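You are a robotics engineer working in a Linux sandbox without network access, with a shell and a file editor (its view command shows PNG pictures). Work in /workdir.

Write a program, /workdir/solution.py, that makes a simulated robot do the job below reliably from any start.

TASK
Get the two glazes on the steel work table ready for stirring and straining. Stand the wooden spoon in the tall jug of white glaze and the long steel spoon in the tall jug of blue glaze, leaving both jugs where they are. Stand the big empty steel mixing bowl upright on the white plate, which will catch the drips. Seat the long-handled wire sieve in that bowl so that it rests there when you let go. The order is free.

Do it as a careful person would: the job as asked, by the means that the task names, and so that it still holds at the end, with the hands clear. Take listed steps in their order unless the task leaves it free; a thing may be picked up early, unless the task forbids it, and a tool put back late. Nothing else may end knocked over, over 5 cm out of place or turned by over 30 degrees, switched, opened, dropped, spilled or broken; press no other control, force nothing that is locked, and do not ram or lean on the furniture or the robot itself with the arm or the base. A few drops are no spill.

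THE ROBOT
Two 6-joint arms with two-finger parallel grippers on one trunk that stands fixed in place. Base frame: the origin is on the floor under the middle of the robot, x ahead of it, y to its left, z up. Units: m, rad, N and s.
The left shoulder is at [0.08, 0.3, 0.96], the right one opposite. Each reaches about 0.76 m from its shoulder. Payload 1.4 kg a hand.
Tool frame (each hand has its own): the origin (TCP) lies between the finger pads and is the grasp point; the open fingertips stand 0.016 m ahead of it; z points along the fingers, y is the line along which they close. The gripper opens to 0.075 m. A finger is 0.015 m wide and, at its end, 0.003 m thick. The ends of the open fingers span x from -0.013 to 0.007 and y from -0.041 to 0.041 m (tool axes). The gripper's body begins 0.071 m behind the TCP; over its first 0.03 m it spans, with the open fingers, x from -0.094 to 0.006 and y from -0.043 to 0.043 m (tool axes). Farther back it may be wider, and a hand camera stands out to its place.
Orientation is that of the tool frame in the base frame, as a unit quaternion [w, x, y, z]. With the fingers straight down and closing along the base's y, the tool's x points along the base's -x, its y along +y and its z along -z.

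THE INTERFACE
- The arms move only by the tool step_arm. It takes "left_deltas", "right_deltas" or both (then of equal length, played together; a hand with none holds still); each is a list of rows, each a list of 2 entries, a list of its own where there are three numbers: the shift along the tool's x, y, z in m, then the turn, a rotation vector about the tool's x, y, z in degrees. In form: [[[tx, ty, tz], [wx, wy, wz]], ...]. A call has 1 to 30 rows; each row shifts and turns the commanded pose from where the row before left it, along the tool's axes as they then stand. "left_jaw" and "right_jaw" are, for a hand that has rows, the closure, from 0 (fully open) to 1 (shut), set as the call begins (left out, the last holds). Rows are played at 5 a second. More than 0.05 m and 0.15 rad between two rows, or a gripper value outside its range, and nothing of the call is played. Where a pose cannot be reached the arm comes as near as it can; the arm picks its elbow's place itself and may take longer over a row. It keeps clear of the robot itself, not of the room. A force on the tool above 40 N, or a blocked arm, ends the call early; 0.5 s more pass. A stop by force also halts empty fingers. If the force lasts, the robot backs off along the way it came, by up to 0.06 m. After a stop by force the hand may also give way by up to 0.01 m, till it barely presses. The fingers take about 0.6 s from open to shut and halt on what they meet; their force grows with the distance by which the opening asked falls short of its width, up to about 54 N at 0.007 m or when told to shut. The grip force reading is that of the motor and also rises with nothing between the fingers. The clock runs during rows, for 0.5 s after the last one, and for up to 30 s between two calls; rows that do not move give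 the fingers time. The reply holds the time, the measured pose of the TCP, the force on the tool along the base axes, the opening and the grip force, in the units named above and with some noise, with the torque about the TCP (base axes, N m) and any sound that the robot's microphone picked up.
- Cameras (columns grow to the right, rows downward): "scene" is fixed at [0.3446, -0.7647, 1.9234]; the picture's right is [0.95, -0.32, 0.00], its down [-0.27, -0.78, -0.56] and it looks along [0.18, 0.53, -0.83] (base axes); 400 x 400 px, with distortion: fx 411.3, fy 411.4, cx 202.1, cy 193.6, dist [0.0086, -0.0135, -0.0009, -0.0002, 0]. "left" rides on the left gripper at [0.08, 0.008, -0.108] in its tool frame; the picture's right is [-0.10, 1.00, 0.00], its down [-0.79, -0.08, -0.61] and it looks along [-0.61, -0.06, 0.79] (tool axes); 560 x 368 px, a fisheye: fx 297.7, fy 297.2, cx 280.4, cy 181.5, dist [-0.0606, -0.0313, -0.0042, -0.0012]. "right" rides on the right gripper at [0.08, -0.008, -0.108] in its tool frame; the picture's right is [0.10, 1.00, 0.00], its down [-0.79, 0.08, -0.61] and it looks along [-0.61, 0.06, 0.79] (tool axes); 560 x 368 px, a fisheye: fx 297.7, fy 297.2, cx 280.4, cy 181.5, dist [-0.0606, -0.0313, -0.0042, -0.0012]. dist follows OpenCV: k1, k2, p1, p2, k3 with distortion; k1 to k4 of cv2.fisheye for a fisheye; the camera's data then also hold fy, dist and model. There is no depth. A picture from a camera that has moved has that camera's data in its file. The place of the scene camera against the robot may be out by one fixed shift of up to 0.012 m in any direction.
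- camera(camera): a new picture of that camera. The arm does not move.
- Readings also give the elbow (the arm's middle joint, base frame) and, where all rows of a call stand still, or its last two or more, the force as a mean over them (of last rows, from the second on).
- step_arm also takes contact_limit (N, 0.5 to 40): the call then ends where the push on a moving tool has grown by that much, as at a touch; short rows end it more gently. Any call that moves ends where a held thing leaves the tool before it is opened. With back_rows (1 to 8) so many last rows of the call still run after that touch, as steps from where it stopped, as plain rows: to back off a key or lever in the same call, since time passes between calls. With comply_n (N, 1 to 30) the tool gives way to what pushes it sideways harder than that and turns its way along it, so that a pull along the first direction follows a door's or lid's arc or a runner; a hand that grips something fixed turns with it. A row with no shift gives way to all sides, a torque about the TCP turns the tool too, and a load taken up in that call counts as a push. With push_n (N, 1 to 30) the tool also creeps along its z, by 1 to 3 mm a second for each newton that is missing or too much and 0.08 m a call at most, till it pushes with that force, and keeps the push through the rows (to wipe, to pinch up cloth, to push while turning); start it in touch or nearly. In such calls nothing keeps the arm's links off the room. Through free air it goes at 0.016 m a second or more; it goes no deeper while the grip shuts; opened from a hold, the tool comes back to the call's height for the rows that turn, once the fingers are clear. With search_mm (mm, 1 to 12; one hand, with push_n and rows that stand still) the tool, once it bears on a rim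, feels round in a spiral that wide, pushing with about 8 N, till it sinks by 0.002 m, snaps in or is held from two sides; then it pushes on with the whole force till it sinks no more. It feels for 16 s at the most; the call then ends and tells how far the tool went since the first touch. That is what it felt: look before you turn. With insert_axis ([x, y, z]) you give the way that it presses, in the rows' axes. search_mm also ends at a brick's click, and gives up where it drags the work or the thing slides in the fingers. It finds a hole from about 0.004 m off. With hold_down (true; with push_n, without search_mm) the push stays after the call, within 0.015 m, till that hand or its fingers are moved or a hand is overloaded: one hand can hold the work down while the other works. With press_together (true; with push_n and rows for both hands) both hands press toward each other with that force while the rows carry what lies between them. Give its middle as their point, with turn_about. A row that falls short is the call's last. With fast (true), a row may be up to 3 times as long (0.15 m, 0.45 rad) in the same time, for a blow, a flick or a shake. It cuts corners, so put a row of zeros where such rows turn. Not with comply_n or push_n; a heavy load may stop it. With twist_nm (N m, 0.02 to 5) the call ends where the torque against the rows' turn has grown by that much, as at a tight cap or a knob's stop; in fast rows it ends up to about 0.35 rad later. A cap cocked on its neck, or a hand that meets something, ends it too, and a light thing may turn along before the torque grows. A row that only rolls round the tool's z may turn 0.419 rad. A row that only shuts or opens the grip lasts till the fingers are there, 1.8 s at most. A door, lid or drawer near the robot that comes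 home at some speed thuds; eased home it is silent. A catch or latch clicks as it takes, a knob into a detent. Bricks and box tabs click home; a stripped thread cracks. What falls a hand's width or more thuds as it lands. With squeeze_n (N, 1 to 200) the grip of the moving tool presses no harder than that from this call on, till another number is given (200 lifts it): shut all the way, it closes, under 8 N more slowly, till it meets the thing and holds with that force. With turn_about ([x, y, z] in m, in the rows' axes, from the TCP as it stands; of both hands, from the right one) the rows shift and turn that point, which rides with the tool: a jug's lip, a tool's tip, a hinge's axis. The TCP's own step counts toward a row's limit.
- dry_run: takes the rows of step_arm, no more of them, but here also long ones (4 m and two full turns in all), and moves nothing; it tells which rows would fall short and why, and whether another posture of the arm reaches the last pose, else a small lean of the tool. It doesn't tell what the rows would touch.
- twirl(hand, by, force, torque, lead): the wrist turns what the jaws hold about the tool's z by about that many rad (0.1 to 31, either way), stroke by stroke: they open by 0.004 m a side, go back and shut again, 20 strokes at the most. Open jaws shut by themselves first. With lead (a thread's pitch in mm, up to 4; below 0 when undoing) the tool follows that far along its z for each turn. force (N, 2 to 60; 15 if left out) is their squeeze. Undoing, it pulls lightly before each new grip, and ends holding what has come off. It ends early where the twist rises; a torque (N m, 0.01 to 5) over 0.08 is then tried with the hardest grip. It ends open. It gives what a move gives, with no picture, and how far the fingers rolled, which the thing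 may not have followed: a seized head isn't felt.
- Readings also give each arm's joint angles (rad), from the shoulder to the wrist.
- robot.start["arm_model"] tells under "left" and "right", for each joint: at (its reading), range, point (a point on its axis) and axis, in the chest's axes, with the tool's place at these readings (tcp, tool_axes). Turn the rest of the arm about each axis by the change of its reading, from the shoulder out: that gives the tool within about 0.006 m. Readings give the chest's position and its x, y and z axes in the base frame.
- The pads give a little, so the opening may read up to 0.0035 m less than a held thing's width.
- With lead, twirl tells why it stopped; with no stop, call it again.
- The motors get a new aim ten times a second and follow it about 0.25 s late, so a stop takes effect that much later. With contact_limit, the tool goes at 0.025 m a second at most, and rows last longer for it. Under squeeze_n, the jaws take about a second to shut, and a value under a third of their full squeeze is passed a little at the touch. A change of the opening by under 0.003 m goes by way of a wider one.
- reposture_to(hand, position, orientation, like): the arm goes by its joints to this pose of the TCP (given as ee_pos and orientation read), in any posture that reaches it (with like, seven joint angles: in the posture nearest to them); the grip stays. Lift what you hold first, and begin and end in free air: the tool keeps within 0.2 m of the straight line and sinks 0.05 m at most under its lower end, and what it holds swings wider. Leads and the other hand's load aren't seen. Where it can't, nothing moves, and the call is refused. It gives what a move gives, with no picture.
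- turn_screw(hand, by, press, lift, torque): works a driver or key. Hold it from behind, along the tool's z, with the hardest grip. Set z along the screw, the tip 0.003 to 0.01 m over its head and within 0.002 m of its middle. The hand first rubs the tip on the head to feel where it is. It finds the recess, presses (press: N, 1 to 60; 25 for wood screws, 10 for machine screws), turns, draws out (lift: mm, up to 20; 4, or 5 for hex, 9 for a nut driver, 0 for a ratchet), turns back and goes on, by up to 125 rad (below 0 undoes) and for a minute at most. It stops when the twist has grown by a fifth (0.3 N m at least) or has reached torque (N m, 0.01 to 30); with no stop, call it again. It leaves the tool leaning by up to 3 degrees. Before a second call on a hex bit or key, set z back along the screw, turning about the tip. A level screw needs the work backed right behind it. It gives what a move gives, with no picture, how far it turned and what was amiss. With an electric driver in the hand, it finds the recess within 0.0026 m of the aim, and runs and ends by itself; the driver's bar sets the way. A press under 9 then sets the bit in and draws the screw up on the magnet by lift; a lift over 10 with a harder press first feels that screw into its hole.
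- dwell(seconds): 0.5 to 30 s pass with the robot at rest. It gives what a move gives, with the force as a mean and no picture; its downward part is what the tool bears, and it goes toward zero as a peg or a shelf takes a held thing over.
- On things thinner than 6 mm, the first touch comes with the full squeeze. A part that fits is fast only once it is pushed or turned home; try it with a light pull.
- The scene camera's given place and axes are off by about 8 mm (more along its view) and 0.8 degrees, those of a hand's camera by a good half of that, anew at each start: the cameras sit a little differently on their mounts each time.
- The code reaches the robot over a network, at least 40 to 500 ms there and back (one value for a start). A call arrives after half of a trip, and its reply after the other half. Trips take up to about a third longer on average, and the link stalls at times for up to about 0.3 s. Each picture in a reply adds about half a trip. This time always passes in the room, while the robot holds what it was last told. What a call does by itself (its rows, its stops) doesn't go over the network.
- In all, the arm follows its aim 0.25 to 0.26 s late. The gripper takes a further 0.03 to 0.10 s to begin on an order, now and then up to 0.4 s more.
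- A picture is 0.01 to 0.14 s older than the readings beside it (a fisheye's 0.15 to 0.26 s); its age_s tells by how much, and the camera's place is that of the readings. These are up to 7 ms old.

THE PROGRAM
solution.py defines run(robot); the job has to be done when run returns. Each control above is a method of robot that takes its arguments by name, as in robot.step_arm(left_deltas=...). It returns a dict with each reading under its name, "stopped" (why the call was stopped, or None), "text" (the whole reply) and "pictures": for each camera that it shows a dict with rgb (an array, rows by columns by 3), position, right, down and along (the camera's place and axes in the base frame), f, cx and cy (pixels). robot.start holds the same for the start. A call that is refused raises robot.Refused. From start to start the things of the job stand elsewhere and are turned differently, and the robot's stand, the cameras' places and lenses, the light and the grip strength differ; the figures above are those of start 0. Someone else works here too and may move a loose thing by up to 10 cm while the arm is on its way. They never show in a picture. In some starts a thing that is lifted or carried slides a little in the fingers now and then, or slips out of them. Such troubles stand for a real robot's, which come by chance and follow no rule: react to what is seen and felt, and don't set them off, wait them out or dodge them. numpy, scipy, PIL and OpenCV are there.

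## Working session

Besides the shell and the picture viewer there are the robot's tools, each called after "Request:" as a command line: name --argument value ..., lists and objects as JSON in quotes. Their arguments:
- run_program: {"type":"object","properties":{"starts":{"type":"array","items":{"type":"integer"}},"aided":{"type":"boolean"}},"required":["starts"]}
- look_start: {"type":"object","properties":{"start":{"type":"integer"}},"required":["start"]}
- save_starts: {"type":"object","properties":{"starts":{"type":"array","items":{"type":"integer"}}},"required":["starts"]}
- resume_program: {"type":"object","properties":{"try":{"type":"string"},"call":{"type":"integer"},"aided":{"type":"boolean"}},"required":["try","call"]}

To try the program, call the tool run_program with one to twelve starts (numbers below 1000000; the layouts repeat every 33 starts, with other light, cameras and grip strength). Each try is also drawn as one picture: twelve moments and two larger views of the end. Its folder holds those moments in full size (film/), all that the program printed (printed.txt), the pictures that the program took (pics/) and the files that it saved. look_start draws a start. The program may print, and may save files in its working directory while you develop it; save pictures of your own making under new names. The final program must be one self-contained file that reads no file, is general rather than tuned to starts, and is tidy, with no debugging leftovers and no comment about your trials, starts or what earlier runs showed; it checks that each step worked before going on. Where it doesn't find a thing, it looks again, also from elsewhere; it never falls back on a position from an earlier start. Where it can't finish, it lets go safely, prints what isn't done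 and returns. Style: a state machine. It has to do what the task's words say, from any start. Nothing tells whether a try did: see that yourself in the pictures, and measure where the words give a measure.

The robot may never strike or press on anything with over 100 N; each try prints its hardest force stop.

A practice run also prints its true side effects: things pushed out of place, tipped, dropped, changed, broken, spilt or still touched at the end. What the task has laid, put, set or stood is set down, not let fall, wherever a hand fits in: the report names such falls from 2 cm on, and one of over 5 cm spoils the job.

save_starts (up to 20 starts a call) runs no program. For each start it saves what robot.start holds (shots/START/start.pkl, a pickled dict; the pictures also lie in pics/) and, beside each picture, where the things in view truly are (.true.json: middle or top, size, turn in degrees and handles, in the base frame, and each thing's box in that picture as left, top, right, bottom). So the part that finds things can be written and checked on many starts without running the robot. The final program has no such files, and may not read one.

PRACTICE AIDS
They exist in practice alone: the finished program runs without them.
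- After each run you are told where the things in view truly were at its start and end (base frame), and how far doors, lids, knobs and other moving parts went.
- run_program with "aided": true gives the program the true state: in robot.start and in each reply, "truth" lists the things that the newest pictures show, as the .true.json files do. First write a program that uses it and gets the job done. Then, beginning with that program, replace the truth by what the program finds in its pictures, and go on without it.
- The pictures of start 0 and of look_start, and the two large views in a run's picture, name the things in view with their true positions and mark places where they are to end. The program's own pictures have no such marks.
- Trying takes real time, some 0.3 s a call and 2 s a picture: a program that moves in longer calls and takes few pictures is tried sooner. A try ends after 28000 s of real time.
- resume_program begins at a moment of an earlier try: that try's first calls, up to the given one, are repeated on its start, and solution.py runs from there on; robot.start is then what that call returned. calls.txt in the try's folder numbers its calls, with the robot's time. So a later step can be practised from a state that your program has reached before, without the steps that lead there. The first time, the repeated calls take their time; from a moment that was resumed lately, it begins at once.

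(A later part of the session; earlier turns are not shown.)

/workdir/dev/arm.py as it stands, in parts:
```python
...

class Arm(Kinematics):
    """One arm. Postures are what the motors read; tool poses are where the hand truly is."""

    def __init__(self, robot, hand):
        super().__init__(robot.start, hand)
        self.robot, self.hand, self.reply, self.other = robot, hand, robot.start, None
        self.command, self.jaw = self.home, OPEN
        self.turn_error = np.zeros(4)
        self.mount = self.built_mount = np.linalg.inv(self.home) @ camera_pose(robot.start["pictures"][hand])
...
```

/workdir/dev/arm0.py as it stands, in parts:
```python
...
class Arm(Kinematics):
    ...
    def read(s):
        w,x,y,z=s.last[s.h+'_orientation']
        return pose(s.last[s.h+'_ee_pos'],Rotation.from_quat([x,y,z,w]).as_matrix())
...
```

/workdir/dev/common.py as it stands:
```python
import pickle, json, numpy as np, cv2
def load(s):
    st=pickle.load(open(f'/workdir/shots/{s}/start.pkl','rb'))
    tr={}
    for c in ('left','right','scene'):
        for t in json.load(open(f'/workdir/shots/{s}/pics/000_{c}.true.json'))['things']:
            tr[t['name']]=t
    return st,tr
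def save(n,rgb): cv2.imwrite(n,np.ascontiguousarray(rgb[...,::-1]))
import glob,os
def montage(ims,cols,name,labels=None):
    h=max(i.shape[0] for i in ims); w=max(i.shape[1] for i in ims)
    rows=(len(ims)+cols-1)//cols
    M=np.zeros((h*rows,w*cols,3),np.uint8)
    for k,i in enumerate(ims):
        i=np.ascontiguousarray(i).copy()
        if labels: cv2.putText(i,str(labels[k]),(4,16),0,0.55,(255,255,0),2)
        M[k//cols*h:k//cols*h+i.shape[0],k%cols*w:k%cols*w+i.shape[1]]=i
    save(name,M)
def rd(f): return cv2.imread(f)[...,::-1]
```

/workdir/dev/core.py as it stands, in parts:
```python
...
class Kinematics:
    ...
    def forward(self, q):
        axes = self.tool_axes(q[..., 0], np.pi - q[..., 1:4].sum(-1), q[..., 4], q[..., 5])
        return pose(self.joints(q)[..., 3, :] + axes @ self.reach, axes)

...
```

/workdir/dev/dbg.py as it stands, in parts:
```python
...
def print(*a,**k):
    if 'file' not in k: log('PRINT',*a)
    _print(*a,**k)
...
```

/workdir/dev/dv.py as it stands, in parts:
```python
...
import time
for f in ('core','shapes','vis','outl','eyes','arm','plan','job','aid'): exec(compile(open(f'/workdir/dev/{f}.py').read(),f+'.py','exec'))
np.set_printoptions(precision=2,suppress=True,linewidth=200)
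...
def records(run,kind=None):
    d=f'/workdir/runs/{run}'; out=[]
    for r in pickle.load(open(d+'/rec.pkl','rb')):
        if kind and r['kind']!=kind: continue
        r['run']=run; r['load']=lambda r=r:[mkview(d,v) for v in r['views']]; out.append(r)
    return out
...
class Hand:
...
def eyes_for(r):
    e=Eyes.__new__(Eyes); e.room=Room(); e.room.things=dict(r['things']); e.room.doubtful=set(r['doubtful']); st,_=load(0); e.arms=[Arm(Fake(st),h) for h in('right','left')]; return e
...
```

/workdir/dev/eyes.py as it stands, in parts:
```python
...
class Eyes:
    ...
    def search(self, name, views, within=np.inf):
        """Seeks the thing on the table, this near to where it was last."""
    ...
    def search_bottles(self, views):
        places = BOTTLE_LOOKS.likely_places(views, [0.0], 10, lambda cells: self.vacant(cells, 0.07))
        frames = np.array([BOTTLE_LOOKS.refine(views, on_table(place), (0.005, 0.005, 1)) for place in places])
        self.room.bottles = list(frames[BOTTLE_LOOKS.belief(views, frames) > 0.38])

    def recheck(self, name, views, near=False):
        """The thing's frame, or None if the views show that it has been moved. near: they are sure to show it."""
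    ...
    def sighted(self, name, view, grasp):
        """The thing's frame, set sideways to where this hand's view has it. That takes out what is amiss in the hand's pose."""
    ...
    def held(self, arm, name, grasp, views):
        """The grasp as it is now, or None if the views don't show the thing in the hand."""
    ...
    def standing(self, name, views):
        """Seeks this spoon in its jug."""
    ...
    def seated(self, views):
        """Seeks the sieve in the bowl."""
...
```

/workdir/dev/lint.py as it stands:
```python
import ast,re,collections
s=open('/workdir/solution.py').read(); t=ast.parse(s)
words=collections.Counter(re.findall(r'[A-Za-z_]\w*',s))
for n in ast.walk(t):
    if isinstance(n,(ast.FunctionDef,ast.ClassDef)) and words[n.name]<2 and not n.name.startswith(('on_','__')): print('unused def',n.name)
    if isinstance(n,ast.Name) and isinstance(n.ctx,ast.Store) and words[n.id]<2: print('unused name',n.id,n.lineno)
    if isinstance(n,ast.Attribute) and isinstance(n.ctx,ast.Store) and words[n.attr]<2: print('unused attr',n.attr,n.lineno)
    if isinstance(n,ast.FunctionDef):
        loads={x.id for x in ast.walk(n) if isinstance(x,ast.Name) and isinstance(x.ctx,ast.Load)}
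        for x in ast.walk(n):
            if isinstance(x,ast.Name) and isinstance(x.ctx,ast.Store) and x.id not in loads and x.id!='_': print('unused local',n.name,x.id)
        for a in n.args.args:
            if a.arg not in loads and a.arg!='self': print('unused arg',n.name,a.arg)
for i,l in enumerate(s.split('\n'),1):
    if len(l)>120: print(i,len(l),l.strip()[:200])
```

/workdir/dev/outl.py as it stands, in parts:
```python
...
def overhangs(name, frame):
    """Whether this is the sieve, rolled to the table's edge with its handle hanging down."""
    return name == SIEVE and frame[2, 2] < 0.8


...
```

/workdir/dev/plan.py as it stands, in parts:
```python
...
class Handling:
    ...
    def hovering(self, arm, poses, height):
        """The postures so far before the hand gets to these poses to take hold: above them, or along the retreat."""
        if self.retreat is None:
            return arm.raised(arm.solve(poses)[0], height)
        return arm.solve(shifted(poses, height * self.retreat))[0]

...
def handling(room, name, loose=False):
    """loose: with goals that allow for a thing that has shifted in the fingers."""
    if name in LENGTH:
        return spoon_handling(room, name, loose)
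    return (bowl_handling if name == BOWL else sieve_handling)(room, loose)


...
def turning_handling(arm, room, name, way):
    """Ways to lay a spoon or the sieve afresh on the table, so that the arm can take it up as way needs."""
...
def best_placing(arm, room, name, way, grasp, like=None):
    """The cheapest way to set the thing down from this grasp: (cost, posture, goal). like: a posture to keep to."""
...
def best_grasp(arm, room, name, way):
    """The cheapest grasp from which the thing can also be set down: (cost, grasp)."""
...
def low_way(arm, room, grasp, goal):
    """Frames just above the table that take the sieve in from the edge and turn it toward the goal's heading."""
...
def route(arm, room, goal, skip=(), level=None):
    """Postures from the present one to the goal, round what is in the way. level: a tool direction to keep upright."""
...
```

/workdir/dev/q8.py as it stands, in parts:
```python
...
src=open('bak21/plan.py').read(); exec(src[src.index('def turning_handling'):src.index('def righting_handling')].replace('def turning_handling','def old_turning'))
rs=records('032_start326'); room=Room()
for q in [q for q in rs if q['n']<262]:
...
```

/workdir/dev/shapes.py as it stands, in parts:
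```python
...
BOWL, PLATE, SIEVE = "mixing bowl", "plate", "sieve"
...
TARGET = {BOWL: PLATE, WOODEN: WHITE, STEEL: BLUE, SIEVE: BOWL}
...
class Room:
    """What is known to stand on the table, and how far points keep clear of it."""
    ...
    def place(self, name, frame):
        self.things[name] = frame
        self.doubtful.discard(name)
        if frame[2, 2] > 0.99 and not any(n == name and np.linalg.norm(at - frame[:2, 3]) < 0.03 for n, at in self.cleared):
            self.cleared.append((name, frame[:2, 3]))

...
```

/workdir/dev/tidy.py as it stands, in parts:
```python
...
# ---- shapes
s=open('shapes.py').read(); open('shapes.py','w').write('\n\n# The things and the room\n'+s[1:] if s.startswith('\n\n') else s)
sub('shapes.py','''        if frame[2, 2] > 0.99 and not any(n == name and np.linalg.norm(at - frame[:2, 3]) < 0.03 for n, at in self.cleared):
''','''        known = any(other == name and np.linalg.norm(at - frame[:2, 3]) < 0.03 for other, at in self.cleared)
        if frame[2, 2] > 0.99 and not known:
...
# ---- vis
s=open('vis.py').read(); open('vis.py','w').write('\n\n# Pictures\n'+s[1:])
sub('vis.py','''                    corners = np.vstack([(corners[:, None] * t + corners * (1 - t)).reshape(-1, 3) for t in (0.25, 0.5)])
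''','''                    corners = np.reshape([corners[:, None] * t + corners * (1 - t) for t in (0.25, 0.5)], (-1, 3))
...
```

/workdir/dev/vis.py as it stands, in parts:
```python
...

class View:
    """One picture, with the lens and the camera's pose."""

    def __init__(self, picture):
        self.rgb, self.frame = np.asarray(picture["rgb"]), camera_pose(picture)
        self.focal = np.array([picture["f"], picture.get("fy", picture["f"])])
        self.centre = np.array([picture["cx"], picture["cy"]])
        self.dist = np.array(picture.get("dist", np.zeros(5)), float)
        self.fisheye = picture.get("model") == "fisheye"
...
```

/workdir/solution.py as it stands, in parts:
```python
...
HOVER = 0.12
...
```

```bash
cd /workdir/dev && cp bak22/*.py . && for f in core shapes vis outl eyes arm plan job; do echo "== $f"; head -4 $f.py | cat -A | cut -c1-80; tail -2 $f.py | cut -c1-80; done; grep -n "^def \|^class " core.py shapes.py
```

```text
== core
import collections$
import copy$
import dataclasses$
import enum$
def moved(x, y, z):
    return pose(np.stack(np.broadcast_arrays(x, y, z), -1), np.eye(3))
== shapes
$
$
def box_corners(xs, ys, zs):$
    return np.array(list(itertools.product(xs, ys, zs)), float)$
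        out[near] = np.minimum(out[near], signed_corner(free - radii[near] + 0.0
        return out.reshape(points.shape[:-1])
== vis
$
$
def hand_parts(opening):$
    """Corners of the convex parts of the gripper, in the tool frame."""$
        x -= spread * np.linalg.solve(slope.T @ slope + np.eye(len(x)), slope.T 
    return x
== outl
$
$
def wires(segments, radius=0.0, gap=0.012):$
    """Probes (end, end, radius, cue) for edges along these segments, or on both
                  steps(BUSY, NECK, NECK + np.repeat([0.03 * UP, -0.03 * UP], 4,
}
== eyes
$
$
SURE = {BOWL: 0.45, BLUE: 0.28, PLATE: 0.52, SIEVE: 0.34, WHITE: 0.17, WOODEN: 0
PLAUSIBLE = {BOWL: 0.4, SIEVE: 0.28, WOODEN: 0.48, STEEL: 0.45}$
        elif self.search(BOWL, views, 0.2) and name == SIEVE:
            self.seated(views)
== arm
$
$
class Setback(Exception):$
    """A step did not go as planned."""$
    def grip(self, opening):
        return self.follow([self.aimed()], opening=opening, rest=3)
== plan
$
$
def handle_grasps(places, heights, leans, tilts, backwards):$
    """Pinches from above on a handle along x. The hand leans toward +x; its cam
            return commands(best)
    raise Setback("no free way for the arm")
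== job
$
$
class State(enum.Enum):$
    SURVEY = enum.auto()$
def run(robot):
    Job(robot).run()
core.py:18:def rot(vector):
core.py:22:def rotvec(matrix):
core.py:26:def unit(v):
core.py:30:def dot(a, b):
core.py:34:def heading(angle):
core.py:39:def bearing(v):
core.py:43:def pose(position, axes):
core.py:50:def apply(frame, points):
core.py:54:def shifted(frame, by):
core.py:60:def blend(a, b, t):
core.py:65:def camera_pose(picture):
core.py:70:class Kinematics:
core.py:134:def maximise(score, start, spread, rounds=8, count=120):
core.py:146:def grid(*values):
core.py:150:def turned(axis, degrees):
core.py:154:def moved(x, y, z):
shapes.py:3:def box_corners(xs, ys, zs):
shapes.py:7:def chain(points):
shapes.py:12:def ring(radius, height, count=48):
shapes.py:16:def balls_along(a, b, radius, gap=0.02):
shapes.py:21:def signed_corner(a, b):
shapes.py:25:class Shape:
shapes.py:47:def spoon_shape(length, width):
shapes.py:53:def jug_shape(radius):
shapes.py:78:def hand_balls(opening):
shapes.py:97:class Room:
```

```bash
cd /workdir/dev && cp bak22/*.py . && python3 - <<'E'
def cut(f,a,b):
    s=open(f).read(); i=s.index(a); j=s.index(b) if b else len(s); open(f,'w').write(s[:i]+s[j:]); return s[i:j]
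def put(f,before,text):
    s=open(f).read(); i=s.index(before); open(f,'w').write(s[:i]+text+s[i:])
put('arm.py','class Arm(',cut('core.py','class Kinematics','def maximise'))
put('vis.py','class View:',cut('core.py','def camera_pose','def maximise'))
t=cut('shapes.py','def box_corners','class Shape')
open('core.py','a').write('\n\n'+t.rstrip('\n')+'\n')
m=cut('core.py','def maximise','def grid'); open('core.py','a').write('\n\n'+m.rstrip('\n')+'\n')
s=open('tidy.py').read()
s=s.replace("+s[1:] if s.startswith('\\n\\n') else s)","+s[0:])").replace("\\n'+s[1:])","\\n'+s[0:])")
open('tidy.py','w').write(s)
E
python3 tidy.py && ./mkd.sh && python3 lint.py; cd ..; OMP_NUM_THREADS=1 python3 -c "import solution; print('ok')"; grep -n -B3 -A4 "^# [A-Z][a-z ]*$" solution.py | cut -c1-90 | head -90; sed -n 1,30p solution.py
```

```text
ok
22-SKIM = 0.025    # how far above the table the sieve is first moved
23-
24-
25:# Geometry
26-
27-
28-def rot(vector):
29-    return Rotation.from_rotvec(np.reshape(vector, (-1, 3))).as_matrix().reshape(*np.sh
--
122-    return mean
123-
124-
125:# The things and the room
126-
127-
128-class Shape:
129-    """A round wall (radius, height pairs) and rods (end, end, radius), standing at th
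--
255-        return out.reshape(points.shape[:-1])
256-
257-
258:# Pictures
259-
260-
261-def hand_parts(opening):
262-    """Corners of the convex parts of the gripper, in the tool frame."""
--
424-    return x
425-
426-
427:# How the things look
428-
429-
430-def wires(segments, radius=0.0, gap=0.012):
431-    """Probes (end, end, radius, cue) for edges along these segments, or on both sides
--
598-}
599-
600-
601:# Finding and checking
602-
603-
604-# The least belief with which a thing counts as found: lying on the table, seen from n
605-SURE = {BOWL: 0.45, BLUE: 0.28, PLATE: 0.52, SIEVE: 0.34, WHITE: 0.17, WOODEN: 0.53, S
--
794-            self.seated(views)
795-
796-
797:# The arms
798-
799-
800-class Setback(Exception):
801-    """A step did not go as planned."""
--
1012-        return self.follow([self.aimed()], opening=opening, rest=3)
1013-
1014-
1015:# Planning
1016-
1017-
1018-def handle_grasps(places, leans, tilts, backwards):
1019-    """Pinches from above on a handle along x. The hand leans toward +x; its camera l
--
1285-    raise Setback("no free way for the arm")
1286-
1287-
1288:# The job
1289-
1290-
1291-class State(enum.Enum):
1292-    SURVEY = enum.auto()    # look over the table, calibrate the cameras and find the
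"""Stands a spoon in each jug of glaze, the mixing bowl on the plate and the sieve in the bowl.

The things are found by fitting their outlines to pictures. Grasps and ways are planned for the arm's own joints.
Job, at the end of the file, is the state machine. Lengths are in metres; a frame or pose is a 4 x 4 matrix.
"""

import collections
import copy
import dataclasses
import enum
import itertools

import cv2
import numpy as np
from scipy.spatial.transform import Rotation

UP = np.array([0.0, 0.0, 1.0])
TABLE = 0.90    # height of the table's top
OPEN = 0.075    # the gripper's widest opening
NARROW = 0.004  # the opening with which an empty hand travels
HOVER = 0.12    # how far above a thing the hand stops to look
SKIM = 0.025    # how far above the table the sieve is first moved


# Geometry


def rot(vector):
    return Rotation.from_rotvec(np.reshape(vector, (-1, 3))).as_matrix().reshape(*np.shape(vector), 3)
```

```bash
cd /workdir/dev && cat > same.py <<'E'
import sys,pickle
src=open('dv.py').read()
if sys.argv[1]=='old': src=src.replace("f'/workdir/dev/{f}.py'","f'/workdir/dev/{f}.py' if f=='aid' else f'/workdir/dev/bak22/{f}.py'")
exec(src)
out=[]
st,_=load(0)
for run in ('032_start326','037_start223'):
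    rs=records(run); seen=set()
    for r in rs:
        key=(r['kind'],str(r['args'][:1] if r['kind']!='held' else r['args'][1]))
        if key in seen: continue
        seen.add(key); e=eyes_for(r); vs=r['load'](); k=r['kind']; A=r['args']
        if k=='search': res=(e.search(A[0],vs,*A[1:]),e.room.things.get(A[0]))
        elif k=='recheck': res=e.recheck(A[0],vs,*A[1:]); 
        elif k=='held': res=e.held(Hand(A[0]),A[1],A[2],vs)
        elif k=='standing': e.standing(A[0],vs); res=e.room.things[A[0]]
        elif k=='seated': e.seated(vs); res=e.room.things[SIEVE]
        elif k=='bottles': e.search_bottles(vs); res=e.room.bottles
        out.append((run,key,res))
        if k=='recheck' and A[0] in TARGET:
            room=Room()
            for n,F in r['things'].items(): room.place(n,F)
            arm=e.arms[A[0]==SIEVE]; arm.other=e.arms[A[0]!=SIEVE]
            for x in e.arms: x.posture=lambda x=x:x.parked; x.command=x.forward(x.parked)
            w=handling(room,A[0]); c,g=(np.inf,None) if overhangs(A[0],room.things[A[0]]) else best_grasp(arm,room,A[0],w)
            if g is None: w=turning_handling(arm,room,A[0],w); c,g=best_grasp(arm,room,A[0],w)
            p=route(arm,room,w.hovering(arm,room.things[A[0]]@g,HOVER)); bp=best_placing(arm,room,A[0],handling(room,A[0],True),g)
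            out.append((run,('plan',A[0]),(c,g,p,bp[0],bp[1])))
            if A[0]==SIEVE: out.append((run,'sighted',(e.sighted(SIEVE,vs[0],g),low_way(arm,room,g,bp[2]))))
pickle.dump(out,open(f'/tmp/same_{sys.argv[1]}.pkl','wb'))
E
export OMP_NUM_THREADS=1; (python3 same.py old &  python3 same.py new; wait); python3 - <<'E'
import pickle,numpy as np
a,b=(pickle.load(open(f'/tmp/same_{k}.pkl','rb')) for k in('old','new'))
def flat(x): return np.concatenate([flat(y) for y in x]) if isinstance(x,(tuple,list)) else np.ravel(np.nan_to_num(np.array(-9 if x is None else x,float),posinf=99))
print(len(a),len(b),max(abs(flat(x[2])-flat(y[2])).max() for x,y in zip(a,b)))
print([(x[1],abs(flat(x[2])-flat(y[2])).max()) for x,y in zip(a,b) if abs(flat(x[2])-flat(y[2])).max()>1e-6])
E
```

```text
44 44 0.0
[]
```

```bash
cd /workdir/dev && ./mkd.sh && mkdir -p bak23 && cp core.py shapes.py vis.py outl.py eyes.py arm.py plan.py job.py bak23/ && cp ../solution.py bak23/solution.py && grep -c "" ../solution.py && grep -n "open(\|pickle\|truth\|import " ../solution.py
```

```text
1610
7:import collections
8:import copy
9:import dataclasses
10:import enum
11:import itertools
13:import cv2
14:import numpy as np
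15:from scipy.spatial.transform import Rotation
```

Request:
run_program --starts '[1000,1001,1002,1003,1004,1005,1006,1007,1008,1009,1010,1011]'

```text
start 1000: the program ran to its end; ended at 586 s after 323 calls; force stops 0; side effects: none; picture: runs/038_start1000/film.png
truly, at the start (base frame, m): wooden spoon middle [0.46, -0.43, 0.908], turned 90.0 degrees; white glaze jug middle [0.482, -0.201, 1.002], turned -75.0 degrees; serving spoon middle [0.52, -0.45, 0.911], turned 90.0 degrees; blue glaze jug middle [0.492, -0.068, 1.0], turned 16.0 degrees; steel mixing bowl middle [0.65, -0.45, 0.962], turned 90.0 degrees; plate top [0.515, 0.16, 0.905], turned 90.0 degrees; sieve middle [0.522, 0.411, 0.946], turned -177.0 degrees; white plate middle [0.515, 0.16, 0.913], turned 90.0 degrees; teal gel colour middle [0.478, -0.647, 0.956], turned 85.0 degrees; large sponge crumb middle [0.492, 0.012, 0.904], turned 110.0 degrees; lid middle [0.478, -0.647, 1.008], turned 85.0 degrees; egg yellow gel colour middle [0.49, -0.699, 0.956], turned 100.0 degrees; lid middle [0.49, -0.699, 1.008], turned 100.0 degrees; white gel colour middle [0.478, -0.751, 0.956], turned 115.0 degrees; lid middle [0.478, -0.751, 1.008], turned 115.0 degrees
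truly, at the end (base frame, m): wooden spoon middle [0.441, -0.217, 1.05], turned -1.0 degrees; white glaze jug middle [0.482, -0.201, 1.002], turned -75.0 degrees; serving spoon middle [0.53, -0.046, 1.029], turned -143.0 degrees; blue glaze jug middle [0.492, -0.068, 1.0], turned 16.0 degrees; steel mixing bowl middle [0.515, 0.168, 0.967], turned 126.0 degrees; sieve middle [0.485, 0.244, 0.991], turned 108.0 degrees; lid middle [0.478, -0.647, 1.008], turned 85.0 degrees; lid middle [0.49, -0.699, 1.008], turned 100.0 degrees; teal gel colour middle [0.478, -0.647, 0.956], turned 85.0 degrees; lid middle [0.478, -0.751, 1.008], turned 115.0 degrees
CARRY: stopped in row 11 (right hand): the held thing left the tool; the commanded pose is now the measured one

start 1001: the program ran to its end; ended at 565 s after 294 calls; force stops 0; side effects: none; picture: runs/038_start1001/film.png
truly, at the start (base frame, m): wooden spoon middle [0.46, -0.43, 0.908], turned 90.0 degrees; white glaze jug middle [0.482, -0.201, 1.002], turned -75.0 degrees; serving spoon middle [0.52, -0.45, 0.911], turned 90.0 degrees; blue glaze jug middle [0.492, -0.068, 1.0], turned 16.0 degrees; steel mixing bowl middle [0.65, -0.45, 0.962], turned 90.0 degrees; plate top [0.515, 0.16, 0.905], turned 90.0 degrees; sieve middle [0.521, 0.489, 0.946], turned -93.0 degrees; white plate middle [0.515, 0.16, 0.913], turned 90.0 degrees; teal gel colour middle [0.478, -0.647, 0.956], turned 85.0 degrees; large sponge crumb middle [0.492, 0.012, 0.904], turned 110.0 degrees; lid middle [0.478, -0.647, 1.008], turned 85.0 degrees; egg yellow gel colour middle [0.49, -0.699, 0.956], turned 100.0 degrees; lid middle [0.49, -0.699, 1.008], turned 100.0 degrees; white gel colour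 middle [0.478, -0.751, 0.956], turned 115.0 degrees; lid middle [0.478, -0.751, 1.008], turned 115.0 degrees
truly, at the end (base frame, m): wooden spoon middle [0.439, -0.216, 1.051], turned -8.0 degrees; white glaze jug middle [0.482, -0.201, 1.002], turned -75.0 degrees; serving spoon middle [0.537, -0.046, 1.031], turned -148.0 degrees; blue glaze jug middle [0.492, -0.068, 1.0], turned 16.0 degrees; steel mixing bowl middle [0.518, 0.172, 0.967], turned 127.0 degrees; plate top [0.515, 0.16, 0.905], turned 90.0 degrees; sieve middle [0.465, 0.11, 0.991], turned -140.0 degrees; lid middle [0.478, -0.647, 1.008], turned 85.0 degrees; lid middle [0.49, -0.699, 1.008], turned 100.0 degrees; teal gel colour middle [0.478, -0.647, 0.956], turned 85.0 degrees; lid middle [0.478, -0.751, 1.008], turned 115.0 degrees

start 1002: the program ran to its end; ended at 532 s after 294 calls; force stops 0; side effects: none; picture: runs/038_start1002/film.png
truly, at the start (base frame, m): wooden spoon middle [0.46, -0.43, 0.908], turned 90.0 degrees; white glaze jug middle [0.482, -0.201, 1.002], turned -75.0 degrees; griddle stand middle [-1.065, -0.272, 0.325], turned 90.0 degrees; serving spoon middle [0.52, -0.45, 0.911], turned 90.0 degrees; blue glaze jug middle [0.492, -0.068, 1.0], turned 16.0 degrees; steel mixing bowl middle [0.65, -0.45, 0.962], turned 90.0 degrees; plate top [0.515, 0.16, 0.905], turned 90.0 degrees; sieve middle [0.425, 0.481, 0.946], turned -177.0 degrees; white plate middle [0.515, 0.16, 0.913], turned 90.0 degrees; teal gel colour middle [0.478, -0.647, 0.956], turned 85.0 degrees; large sponge crumb middle [0.492, 0.012, 0.904], turned 110.0 degrees; lid middle [0.478, -0.647, 1.008], turned 85.0 degrees; egg yellow gel colour middle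 [0.49, -0.699, 0.956], turned 100.0 degrees; lid middle [0.49, -0.699, 1.008], turned 100.0 degrees; white gel colour middle [0.478, -0.751, 0.956], turned 115.0 degrees; lid middle [0.478, -0.751, 1.008], turned 115.0 degrees
truly, at the end (base frame, m): wooden spoon middle [0.445, -0.214, 1.048], turned -11.0 degrees; white glaze jug middle [0.482, -0.201, 1.002], turned -75.0 degrees; griddle stand middle [-1.065, -0.272, 0.325], turned 90.0 degrees; serving spoon middle [0.477, -0.075, 1.031], turned 16.0 degrees; blue glaze jug middle [0.492, -0.068, 1.0], turned 16.0 degrees; steel mixing bowl middle [0.521, 0.175, 0.967], turned 132.0 degrees; plate top [0.515, 0.16, 0.905], turned 90.0 degrees; sieve middle [0.5, 0.249, 0.99], turned 101.0 degrees; lid middle [0.478, -0.647, 1.008], turned 85.0 degrees; lid middle [0.49, -0.699, 1.008], turned 100.0 degrees; teal gel colour middle [0.478, -0.647, 0.956], turned 85.0 degrees; lid middle [0.478, -0.751, 1.008], turned 115.0 degrees

start 1003: the program ran to its end; ended at 579 s after 290 calls; force stops 0; side effects: none; picture: runs/038_start1003/film.png
truly, at the start (base frame, m): wooden spoon middle [0.46, -0.38, 0.908], turned 90.0 degrees; white glaze jug middle [0.482, -0.151, 1.002], turned -75.0 degrees; griddle stand middle [-1.065, -0.222, 0.325], turned 90.0 degrees; serving spoon middle [0.52, -0.4, 0.911], turned 90.0 degrees; blue glaze jug middle [0.492, -0.018, 1.0], turned 16.0 degrees; steel mixing bowl middle [0.65, -0.4, 0.962], turned 90.0 degrees; plate top [0.515, 0.21, 0.905], turned 90.0 degrees; sieve middle [0.483, 0.527, 0.946], turned -91.0 degrees; teal gel colour middle [0.478, -0.597, 0.956], turned 85.0 degrees; white plate middle [0.515, 0.21, 0.913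], turned 90.0 degrees; egg yellow gel colour middle [0.49, -0.649, 0.956], turned 100.0 degrees; lid middle [0.478, -0.597, 1.008], turned 85.0 degrees; white gel colour middle [0.478, -0.701, 0.956], turned 115.0 degrees; lid middle [0.49, -0.649, 1.008], turned 100.0 degrees; lid middle [0.478, -0.701, 1.008], turned 115.0 degrees; red rubber spatula middle [0.534, -0.817, 1.02], turned 101.0 degrees
truly, at the end (base frame, m): wooden spoon middle [0.446, -0.16, 1.047], turned 6.0 degrees; white glaze jug middle [0.482, -0.151, 1.002], turned -75.0 degrees; griddle stand middle [-1.065, -0.222, 0.325], turned 90.0 degrees; serving spoon middle [0.468, -0.024, 1.035], turned -9.0 degrees; blue glaze jug middle [0.492, -0.018, 1.0], turned 16.0 degrees; steel mixing bowl middle [0.52, 0.208, 0.967], turned 129.0 degrees; plate top [0.515, 0.21, 0.905], turned 90.0 degrees; sieve middle [0.471, 0.27, 0.99], turned 124.0 degrees; lid middle [0.478, -0.597, 1.008], turned 85.0 degrees; lid middle [0.49, -0.649, 1.008], turned 100.0 degrees; lid middle [0.478, -0.701, 1.008], turned 115.0 degrees; teal gel colour middle [0.478, -0.597, 0.956], turned 85.0 degrees; egg yellow gel colour middle [0.49, -0.649, 0.956], turned 100.0 degrees

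start 1004: the program ran to its end; ended at 588 s after 287 calls; force stops 0; side effects: none; picture: runs/038_start1004/film.png
truly, at the start (base frame, m): wooden spoon middle [0.51, -0.38, 0.908], turned 90.0 degrees; white glaze jug middle [0.532, -0.151, 1.002], turned -75.0 degrees; griddle stand middle [-1.015, -0.222, 0.325], turned 90.0 degrees; serving spoon middle [0.57, -0.4, 0.911], turned 90.0 degrees; blue glaze jug middle [0.542, -0.018, 1.0], turned 16.0 degrees; steel mixing bowl middle [0.7, -0.4, 0.962], turned 90.0 degrees; plate top [0.565, 0.21, 0.905], turned 90.0 degrees; sieve middle [0.578, 0.468, 0.946], turned -176.0 degrees; teal gel colour middle [0.528, -0.597, 0.956], turned 85.0 degrees; white plate middle [0.565, 0.21, 0.913], turned 90.0 degrees; egg yellow gel colour middle [0.54, -0.649, 0.956], turned 100.0 degrees; lid middle [0.528, -0.597, 1.008], turned 85.0 degrees; white gel colour middle [0.528, -0.701, 0.956], turned 115.0 degrees; lid middle [0.54, -0.649, 1.008], turned 100.0 degrees; lid middle [0.528, -0.701, 1.008], turned 115.0 degrees; large sponge crumb middle [0.542, 0.062, 0.904], turned 110.0 degrees
truly, at the end (base frame, m): wooden spoon middle [0.496, -0.168, 1.048], turned -2.0 degrees; white glaze jug middle [0.532, -0.151, 1.002], turned -75.0 degrees; griddle stand middle [-1.015, -0.222, 0.325], turned 90.0 degrees; serving spoon middle [0.527, -0.029, 1.032], turned 27.0 degrees; blue glaze jug middle [0.542, -0.018, 1.0], turned 16.0 degrees; steel mixing bowl middle [0.565, 0.211, 0.967], turned 125.0 degrees; plate top [0.565, 0.21, 0.905], turned 90.0 degrees; sieve middle [0.53, 0.288, 0.992], turned 114.0 degrees; lid middle [0.528, -0.597, 1.008], turned 85.0 degrees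; lid middle [0.54, -0.649, 1.008], turned 100.0 degrees; lid middle [0.528, -0.701, 1.008], turned 115.0 degrees; teal gel colour middle [0.528, -0.597, 0.956], turned 85.0 degrees

start 1005: the program ran to its end; ended at 522 s after 290 calls; force stops 0; side effects: none; picture: runs/038_start1005/film.png
truly, at the start (base frame, m): wooden spoon middle [0.46, -0.43, 0.908], turned 90.0 degrees; white glaze jug middle [0.482, -0.201, 1.002], turned -75.0 degrees; serving spoon middle [0.52, -0.45, 0.911], turned 90.0 degrees; blue glaze jug middle [0.492, -0.068, 1.0], turned 16.0 degrees; steel mixing bowl middle [0.65, -0.45, 0.962], turned 90.0 degrees; plate top [0.515, 0.16, 0.905], turned 90.0 degrees; sieve middle [0.524, 0.496, 0.946], turned -178.0 degrees; white plate middle [0.515, 0.16, 0.913], turned 90.0 degrees; teal gel colour middle [0.478, -0.647, 0.956], turned 85.0 degrees; large sponge crumb middle [0.492, 0.012, 0.904], turned 110.0 degrees; lid middle [0.478, -0.647, 1.008], turned 85.0 degrees; egg yellow gel colour middle [0.49, -0.699, 0.956], turned 100.0 degrees; lid middle [0.49, -0.699, 1.008], turned 100.0 degrees; white gel colour middle [0.478, -0.751, 0.956], turned 115.0 degrees; lid middle [0.478, -0.751, 1.008], turned 115.0 degrees
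truly, at the end (base frame, m): wooden spoon middle [0.444, -0.212, 1.048], turned -7.0 degrees; white glaze jug middle [0.482, -0.201, 1.002], turned -75.0 degrees; serving spoon middle [0.541, -0.041, 1.034], turned -146.0 degrees; blue glaze jug middle [0.492, -0.068, 1.0], turned 16.0 degrees; steel mixing bowl middle [0.519, 0.162, 0.967], turned 121.0 degrees; sieve middle [0.483, 0.23, 0.99], turned 109.0 degrees; lid middle [0.478, -0.647, 1.008], turned 85.0 degrees; lid middle [0.49, -0.699, 1.008], turned 100.0 degrees; teal gel colour middle [0.478, -0.647, 0.956], turned 85.0 degrees; lid middle [0.478, -0.751, 1.008], turned 115.0 degrees

start 1006: the program ran to its end; ended at 509 s after 288 calls; force stops 0; side effects: none; picture: runs/038_start1006/film.png
truly, at the start (base frame, m): wooden spoon middle [0.46, -0.43, 0.908], turned 90.0 degrees; white glaze jug middle [0.482, -0.201, 1.002], turned -75.0 degrees; serving spoon middle [0.52, -0.45, 0.911], turned 90.0 degrees; blue glaze jug middle [0.492, -0.068, 1.0], turned 16.0 degrees; steel mixing bowl middle [0.65, -0.45, 0.962], turned 90.0 degrees; plate top [0.515, 0.16, 0.905], turned 90.0 degrees; sieve middle [0.517, 0.498, 0.946], turned -91.0 degrees; white plate middle [0.515, 0.16, 0.913], turned 90.0 degrees; teal gel colour middle [0.478, -0.647, 0.956], turned 85.0 degrees; large sponge crumb middle [0.492, 0.012, 0.904], turned 110.0 degrees; lid middle [0.478, -0.647, 1.008], turned 85.0 degrees; egg yellow gel colour middle [0.49, -0.699, 0.956], turned 100.0 degrees; lid middle [0.49, -0.699, 1.008], turned 100.0 degrees; white gel colour middle [0.478, -0.751, 0.956], turned 115.0 degrees; lid middle [0.478, -0.751, 1.008], turned 115.0 degrees
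truly, at the end (base frame, m): wooden spoon middle [0.465, -0.213, 1.036], turned -3.0 degrees; white glaze jug middle [0.482, -0.201, 1.002], turned -75.0 degrees; serving spoon middle [0.479, -0.084, 1.032], turned 25.0 degrees; blue glaze jug middle [0.492, -0.068, 1.0], turned 16.0 degrees; steel mixing bowl middle [0.522, 0.165, 0.967], turned 131.0 degrees; plate top [0.515, 0.16, 0.905], turned 90.0 degrees; sieve middle [0.481, 0.094, 0.991], turned -127.0 degrees; lid middle [0.478, -0.647, 1.008], turned 85.0 degrees; lid middle [0.49, -0.699, 1.008], turned 100.0 degrees; teal gel colour middle [0.478, -0.647, 0.956], turned 85.0 degrees; lid middle [0.478, -0.751, 1.008], turned 115.0 degrees

start 1007: the program ran to its end; ended at 652 s after 285 calls; force stops 0; side effects: none; picture: runs/038_start1007/film.png
truly, at the start (base frame, m): wooden spoon middle [0.46, -0.43, 0.908], turned 90.0 degrees; white glaze jug middle [0.482, -0.201, 1.002], turned -75.0 degrees; griddle stand middle [-1.065, -0.272, 0.325], turned 90.0 degrees; serving spoon middle [0.52, -0.45, 0.911], turned 90.0 degrees; blue glaze jug middle [0.492, -0.068, 1.0], turned 16.0 degrees; steel mixing bowl middle [0.65, -0.45, 0.962], turned 90.0 degrees; plate top [0.515, 0.16, 0.905], turned 90.0 degrees; sieve middle [0.431, 0.467, 0.946], turned -170.0 degrees; white plate middle [0.515, 0.16, 0.913], turned 90.0 degrees; teal gel colour middle [0.478, -0.647, 0.956], turned 85.0 degrees; large sponge crumb middle [0.492, 0.012, 0.904], turned 110.0 degrees; lid middle [0.478, -0.647, 1.008], turned 85.0 degrees; egg yellow gel colour middle [0.49, -0.699, 0.956], turned 100.0 degrees; lid middle [0.49, -0.699, 1.008], turned 100.0 degrees; white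 gel colour middle [0.478, -0.751, 0.956], turned 115.0 degrees; lid middle [0.478, -0.751, 1.008], turned 115.0 degrees
truly, at the end (base frame, m): wooden spoon middle [0.44, -0.22, 1.051], turned 0.0 degrees; white glaze jug middle [0.482, -0.201, 1.002], turned -75.0 degrees; griddle stand middle [-1.065, -0.272, 0.325], turned 90.0 degrees; serving spoon middle [0.474, -0.083, 1.034], turned 26.0 degrees; blue glaze jug middle [0.492, -0.068, 1.0], turned 16.0 degrees; steel mixing bowl middle [0.515, 0.163, 0.967], turned 124.0 degrees; plate top [0.515, 0.16, 0.905], turned 90.0 degrees; sieve middle [0.492, 0.239, 0.991], turned 104.0 degrees; lid middle [0.478, -0.647, 1.008], turned 85.0 degrees; lid middle [0.49, -0.699, 1.008], turned 100.0 degrees; teal gel colour middle [0.478, -0.647, 0.956], turned 85.0 degrees; lid middle [0.478, -0.751, 1.008], turned 115.0 degrees

start 1008: the program ran to its end; ended at 593 s after 310 calls; force stops 0; side effects: none; picture: runs/038_start1008/film.png
truly, at the start (base frame, m): wooden spoon middle [0.46, -0.43, 0.908], turned 90.0 degrees; white glaze jug middle [0.482, -0.201, 1.002], turned -75.0 degrees; griddle stand middle [-1.065, -0.272, 0.325], turned 90.0 degrees; serving spoon middle [0.52, -0.45, 0.911], turned 90.0 degrees; blue glaze jug middle [0.492, -0.068, 1.0], turned 16.0 degrees; steel mixing bowl middle [0.65, -0.45, 0.962], turned 90.0 degrees; plate top [0.515, 0.16, 0.905], turned 90.0 degrees; sieve middle [0.426, 0.496, 0.946], turned 168.0 degrees; white plate middle [0.515, 0.16, 0.913], turned 90.0 degrees; teal gel colour middle [0.478, -0.647, 0.956], turned 85.0 degrees; large sponge crumb middle [0.492, 0.012, 0.904], turned 110.0 degrees; lid middle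 [0.478, -0.647, 1.008], turned 85.0 degrees; egg yellow gel colour middle [0.49, -0.699, 0.956], turned 100.0 degrees; lid middle [0.49, -0.699, 1.008], turned 100.0 degrees; white gel colour middle [0.478, -0.751, 0.956], turned 115.0 degrees; lid middle [0.478, -0.751, 1.008], turned 115.0 degrees
truly, at the end (base frame, m): wooden spoon middle [0.465, -0.213, 1.036], turned -2.0 degrees; white glaze jug middle [0.482, -0.201, 1.002], turned -75.0 degrees; griddle stand middle [-1.065, -0.272, 0.325], turned 90.0 degrees; serving spoon middle [0.469, -0.074, 1.035], turned 17.0 degrees; blue glaze jug middle [0.492, -0.068, 1.0], turned 16.0 degrees; steel mixing bowl middle [0.523, 0.169, 0.967], turned 143.0 degrees; plate top [0.515, 0.16, 0.905], turned 90.0 degrees; sieve middle [0.529, 0.249, 0.991], turned 93.0 degrees; lid middle [0.478, -0.647, 1.008], turned 85.0 degrees; lid middle [0.49, -0.699, 1.008], turned 100.0 degrees; teal gel colour middle [0.478, -0.647, 0.956], turned 85.0 degrees; lid middle [0.478, -0.751, 1.008], turned 115.0 degrees; egg yellow gel colour middle [0.49, -0.699, 0.956], turned 100.0 degrees
AIM: the sieve is not where it was

start 1009: the program ran to its end; ended at 588 s after 295 calls; force stops 0; side effects: none; picture: runs/038_start1009/film.png
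truly, at the start (base frame, m): wooden spoon middle [0.46, -0.43, 0.908], turned 90.0 degrees; white glaze jug middle [0.482, -0.201, 1.002], turned -75.0 degrees; serving spoon middle [0.52, -0.45, 0.911], turned 90.0 degrees; blue glaze jug middle [0.492, -0.068, 1.0], turned 16.0 degrees; steel mixing bowl middle [0.65, -0.45, 0.962], turned 90.0 degrees; plate top [0.515, 0.16, 0.905], turned 90.0 degrees; sieve middle [0.471, 0.479, 0.946], turned -93.0 degrees; white plate middle [0.515, 0.16, 0.913], turned 90.0 degrees; teal gel colour middle [0.478, -0.647, 0.956], turned 85.0 degrees; large sponge crumb middle [0.492, 0.012, 0.904], turned 110.0 degrees; lid middle [0.478, -0.647, 1.008], turned 85.0 degrees; egg yellow gel colour middle [0.49, -0.699, 0.956], turned 100.0 degrees; lid middle [0.49, -0.699, 1.008], turned 100.0 degrees; white gel colour middle [0.478, -0.751, 0.956], turned 115.0 degrees
truly, at the end (base frame, m): wooden spoon middle [0.445, -0.217, 1.048], turned -8.0 degrees; white glaze jug middle [0.482, -0.201, 1.002], turned -75.0 degrees; serving spoon middle [0.541, -0.048, 1.032], turned -144.0 degrees; blue glaze jug middle [0.492, -0.068, 1.0], turned 16.0 degrees; steel mixing bowl middle [0.511, 0.166, 0.967], turned 131.0 degrees; plate top [0.515, 0.16, 0.905], turned 90.0 degrees; sieve middle [0.474, 0.095, 0.99], turned -123.0 degrees; lid middle [0.478, -0.647, 1.008], turned 85.0 degrees; lid middle [0.49, -0.699, 1.008], turned 100.0 degrees; teal gel colour middle [0.478, -0.647, 0.956], turned 85.0 degrees; lid middle [0.478, -0.751, 1.008], turned 115.0 degrees

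start 1010: the program ran to its end; ended at 569 s after 282 calls; force stops 0; side effects: none; picture: runs/038_start1010/film.png
truly, at the start (base frame, m): wooden spoon middle [0.46, -0.43, 0.908], turned 90.0 degrees; white glaze jug middle [0.482, -0.201, 1.002], turned -75.0 degrees; serving spoon middle [0.52, -0.45, 0.911], turned 90.0 degrees; blue glaze jug middle [0.492, -0.068, 1.0], turned 16.0 degrees; steel mixing bowl middle [0.65, -0.45, 0.962], turned 90.0 degrees; plate top [0.515, 0.16, 0.905], turned 90.0 degrees; sieve middle [0.429, 0.479, 0.946], turned -160.0 degrees; white plate middle [0.515, 0.16, 0.913], turned 90.0 degrees; teal gel colour middle [0.478, -0.647, 0.956], turned 85.0 degrees; large sponge crumb middle [0.492, 0.012, 0.904], turned 110.0 degrees; lid middle [0.478, -0.647, 1.008], turned 85.0 degrees; egg yellow gel colour middle [0.49, -0.699, 0.956], turned 100.0 degrees; lid middle [0.49, -0.699, 1.008], turned 100.0 degrees; white gel colour middle [0.478, -0.751, 0.956], turned 115.0 degrees; lid middle [0.478, -0.751, 1.008], turned 115.0 degrees
truly, at the end (base frame, m): wooden spoon middle [0.445, -0.214, 1.048], turned -2.0 degrees; white glaze jug middle [0.482, -0.201, 1.002], turned -75.0 degrees; serving spoon middle [0.475, -0.082, 1.034], turned 26.0 degrees; blue glaze jug middle [0.492, -0.068, 1.0], turned 16.0 degrees; steel mixing bowl middle [0.513, 0.161, 0.967], turned 129.0 degrees; plate top [0.515, 0.16, 0.905], turned 90.0 degrees; sieve middle [0.475, 0.234, 0.991], turned 114.0 degrees; lid middle [0.478, -0.647, 1.008], turned 85.0 degrees; lid middle [0.49, -0.699, 1.008], turned 100.0 degrees; teal gel colour middle [0.478, -0.647, 0.956], turned 85.0 degrees; lid middle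 [0.478, -0.751, 1.008], turned 115.0 degrees

start 1011: the program ran to its end; ended at 943 s after 491 calls; force stops 0; side effects: wooden spoon on the floor; wooden spoon was dropped, not set down; picture: runs/038_start1011/film.png
truly, at the start (base frame, m): wooden spoon middle [0.46, -0.43, 0.908], turned 90.0 degrees; white glaze jug middle [0.482, -0.201, 1.002], turned -75.0 degrees; griddle stand middle [-1.065, -0.272, 0.325], turned 90.0 degrees; serving spoon middle [0.52, -0.45, 0.911], turned 90.0 degrees; blue glaze jug middle [0.492, -0.068, 1.0], turned 16.0 degrees; steel mixing bowl middle [0.65, -0.45, 0.962], turned 90.0 degrees; plate top [0.515, 0.16, 0.905], turned 90.0 degrees; sieve middle [0.537, 0.48, 0.946], turned -89.0 degrees; white plate middle [0.515, 0.16, 0.913], turned 90.0 degrees; teal gel colour middle [0.478, -0.647, 0.956], turned 85.0 degrees; large sponge crumb middle [0.492, 0.012, 0.904], turned 110.0 degrees; lid middle [0.478, -0.647, 1.008], turned 85.0 degrees; egg yellow gel colour middle [0.49, -0.699, 0.956], turned 100.0 degrees; lid middle [0.49, -0.699, 1.008], turned 100.0 degrees; white gel colour middle [0.478, -0.751, 0.956], turned 115.0 degrees; lid middle [0.478, -0.751, 1.008], turned 115.0 degrees
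truly, at the end (base frame, m): wooden spoon middle [0.238, 0.19, 0.037], turned 33.0 degrees; white glaze jug middle [0.48, -0.2, 1.002], turned -77.0 degrees; griddle stand middle [-1.065, -0.272, 0.325], turned 90.0 degrees; serving spoon middle [0.475, -0.083, 1.034], turned 24.0 degrees; blue glaze jug middle [0.492, -0.068, 1.0], turned 16.0 degrees; steel mixing bowl middle [0.516, 0.157, 0.967], turned 142.0 degrees; plate top [0.515, 0.16, 0.905], turned 90.0 degrees; sieve middle [0.557, 0.093, 0.99], turned -57.0 degrees; lid middle [0.478, -0.647, 1.008], turned 85.0 degrees; lid middle [0.49, -0.699, 1.008], turned 100.0 degrees; teal gel colour middle [0.478, -0.647, 0.956], turned 85.0 degrees; lid middle [0.478, -0.751, 1.008], turned 115.0 degrees
LOCATE: the wooden spoon is nowhere to be seen
LOCATE: the wooden spoon is nowhere to be seen
LOCATE: the wooden spoon is nowhere to be seen
Not done: the wooden spoon is not seen in the white jug.
```

View /workdir/runs/038_start1011/film.png

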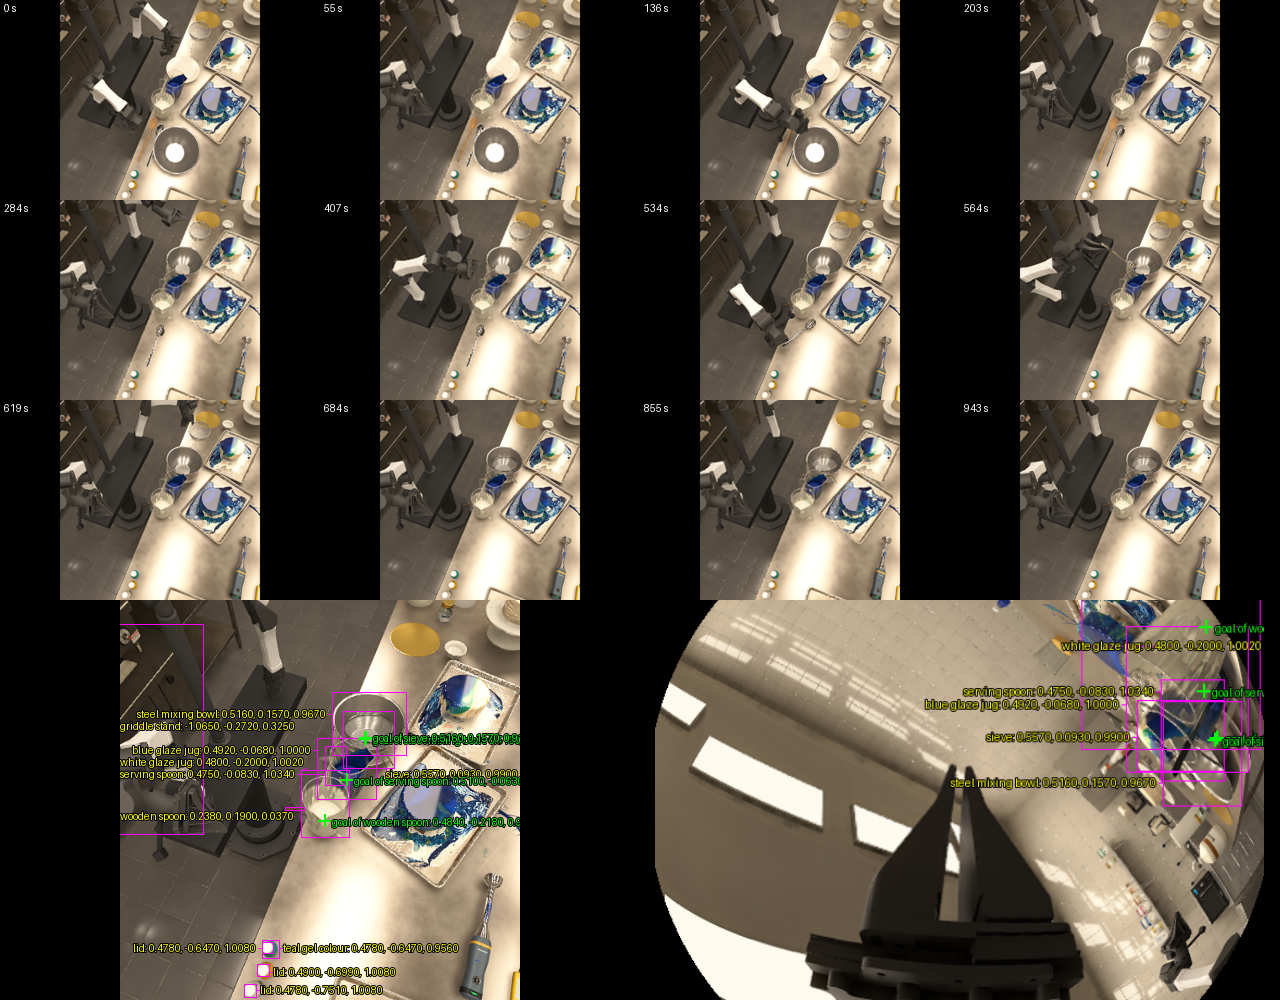

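```bash
cd /workdir/runs/038_start1011; awk '{printf "%s:%s%s ",$1,$2,($4=="camera"?"c":"")} NR==175{exit}' calls.txt; echo; ls pics | grep png | sed -n 28,75p | tr '\n' ' '
```

```text
1:3.9 2:7.8 3:11.5 4:15.9 5:16.1c 6:18.4 7:18.6c 8:20.9 9:21.1c 10:23.4 11:23.6c 12:25.9 13:26.1c 14:30.6 15:30.8c 16:34.9 17:35.1c 18:39.6 19:39.8c 20:42.1 21:42.3c 22:44.6 23:44.8c 24:47.1 25:47.3c 26:49.6 27:49.8c 28:55.2 29:62.4 30:62.6c 31:64.9 32:65.1c 33:67.4 34:67.6c 35:70.1 36:70.3c 37:74.8 38:75.0c 39:78.5 40:78.8c 41:83.3 42:83.5c 43:85.8 44:86.0c 45:88.3 46:88.5c 47:91.0 48:91.2c 49:94.9 50:121.1c 51:128.6 52:129.9 53:131.2 54:131.5c 55:131.8c 56:134.1 57:135.5 58:135.7c 59:136.1c 60:137.8 61:139.5 62:141.5 63:143.4 64:146.8 65:152.5 66:152.8c 67:153.1c 68:155.8 69:157.4 70:158.8 71:160.7 72:163.7 73:166.6 74:168.5 75:171.7 76:176.3 77:181.7 78:181.9c 79:184.4 80:184.6c 81:189.1 82:189.3c 83:191.6 84:191.8c 85:196.3 86:196.5c 87:199.0 88:199.2c 89:202.7 90:202.9c 91:203.3c 92:203.6c 93:212.1 94:213.4 95:213.6c 96:214.0c 97:216.3 98:217.7 99:217.9c 100:218.2c 101:219.9 102:221.3 103:222.6 104:224.3 105:226.9 106:228.8 107:232.2 108:239.1 109:241.7 110:241.9c 111:242.3c 112:242.6c 113:245.7 114:249.1 115:251.6 116:253.0 117:254.9 118:258.3 119:264.2 120:269.8 121:270.0c 122:272.4 123:272.7c 124:277.1 125:277.4c 126:279.6 127:279.9c 128:284.4 129:284.6c 130:287.0 131:287.3c 132:290.7 133:290.9c 134:291.3c 135:291.6c 136:299.3 137:299.6c 138:301.8 139:302.1c 140:306.5 141:306.7c 142:308.8 143:309.1c 144:313.5 145:313.8c 146:316.1 147:316.3c 148:319.7 149:320.0c 150:320.3c 151:320.6c 152:330.5 153:330.8c 154:332.8 155:333.1c 156:335.1 157:335.4c 158:337.4 159:337.7c 160:339.7 161:340.0c 162:344.4 163:344.7c 164:347.9 165:348.2c 166:352.6 167:352.9c 168:354.9 169:355.1c 170:357.2 171:357.4c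 172:359.5 173:359.7c 174:361.8 175:362.0c 
070_scene.png 073_right.png 074_scene.png 083_scene.png 084_left.png 097_left.png 099_left.png 102_left.png 104_left.png 106_left.png 108_left.png 111_scene.png 112_right.png 113_left.png 116_right.png 118_scene.png 121_right.png 122_scene.png 133_scene.png 134_left.png 135_right.png 146_left.png 148_left.png 150_left.png 152_left.png 155_left.png 157_left.png 159_scene.png 160_right.png 161_left.png 163_left.png 165_left.png 168_left.png 170_left.png 172_left.png 174_left.png 176_scene.png 177_right.png 178_left.png 180_left.png 182_left.png 184_left.png 187_left.png 189_left.png 191_left.png 193_left.png 195_left.png 197_left.png 
```

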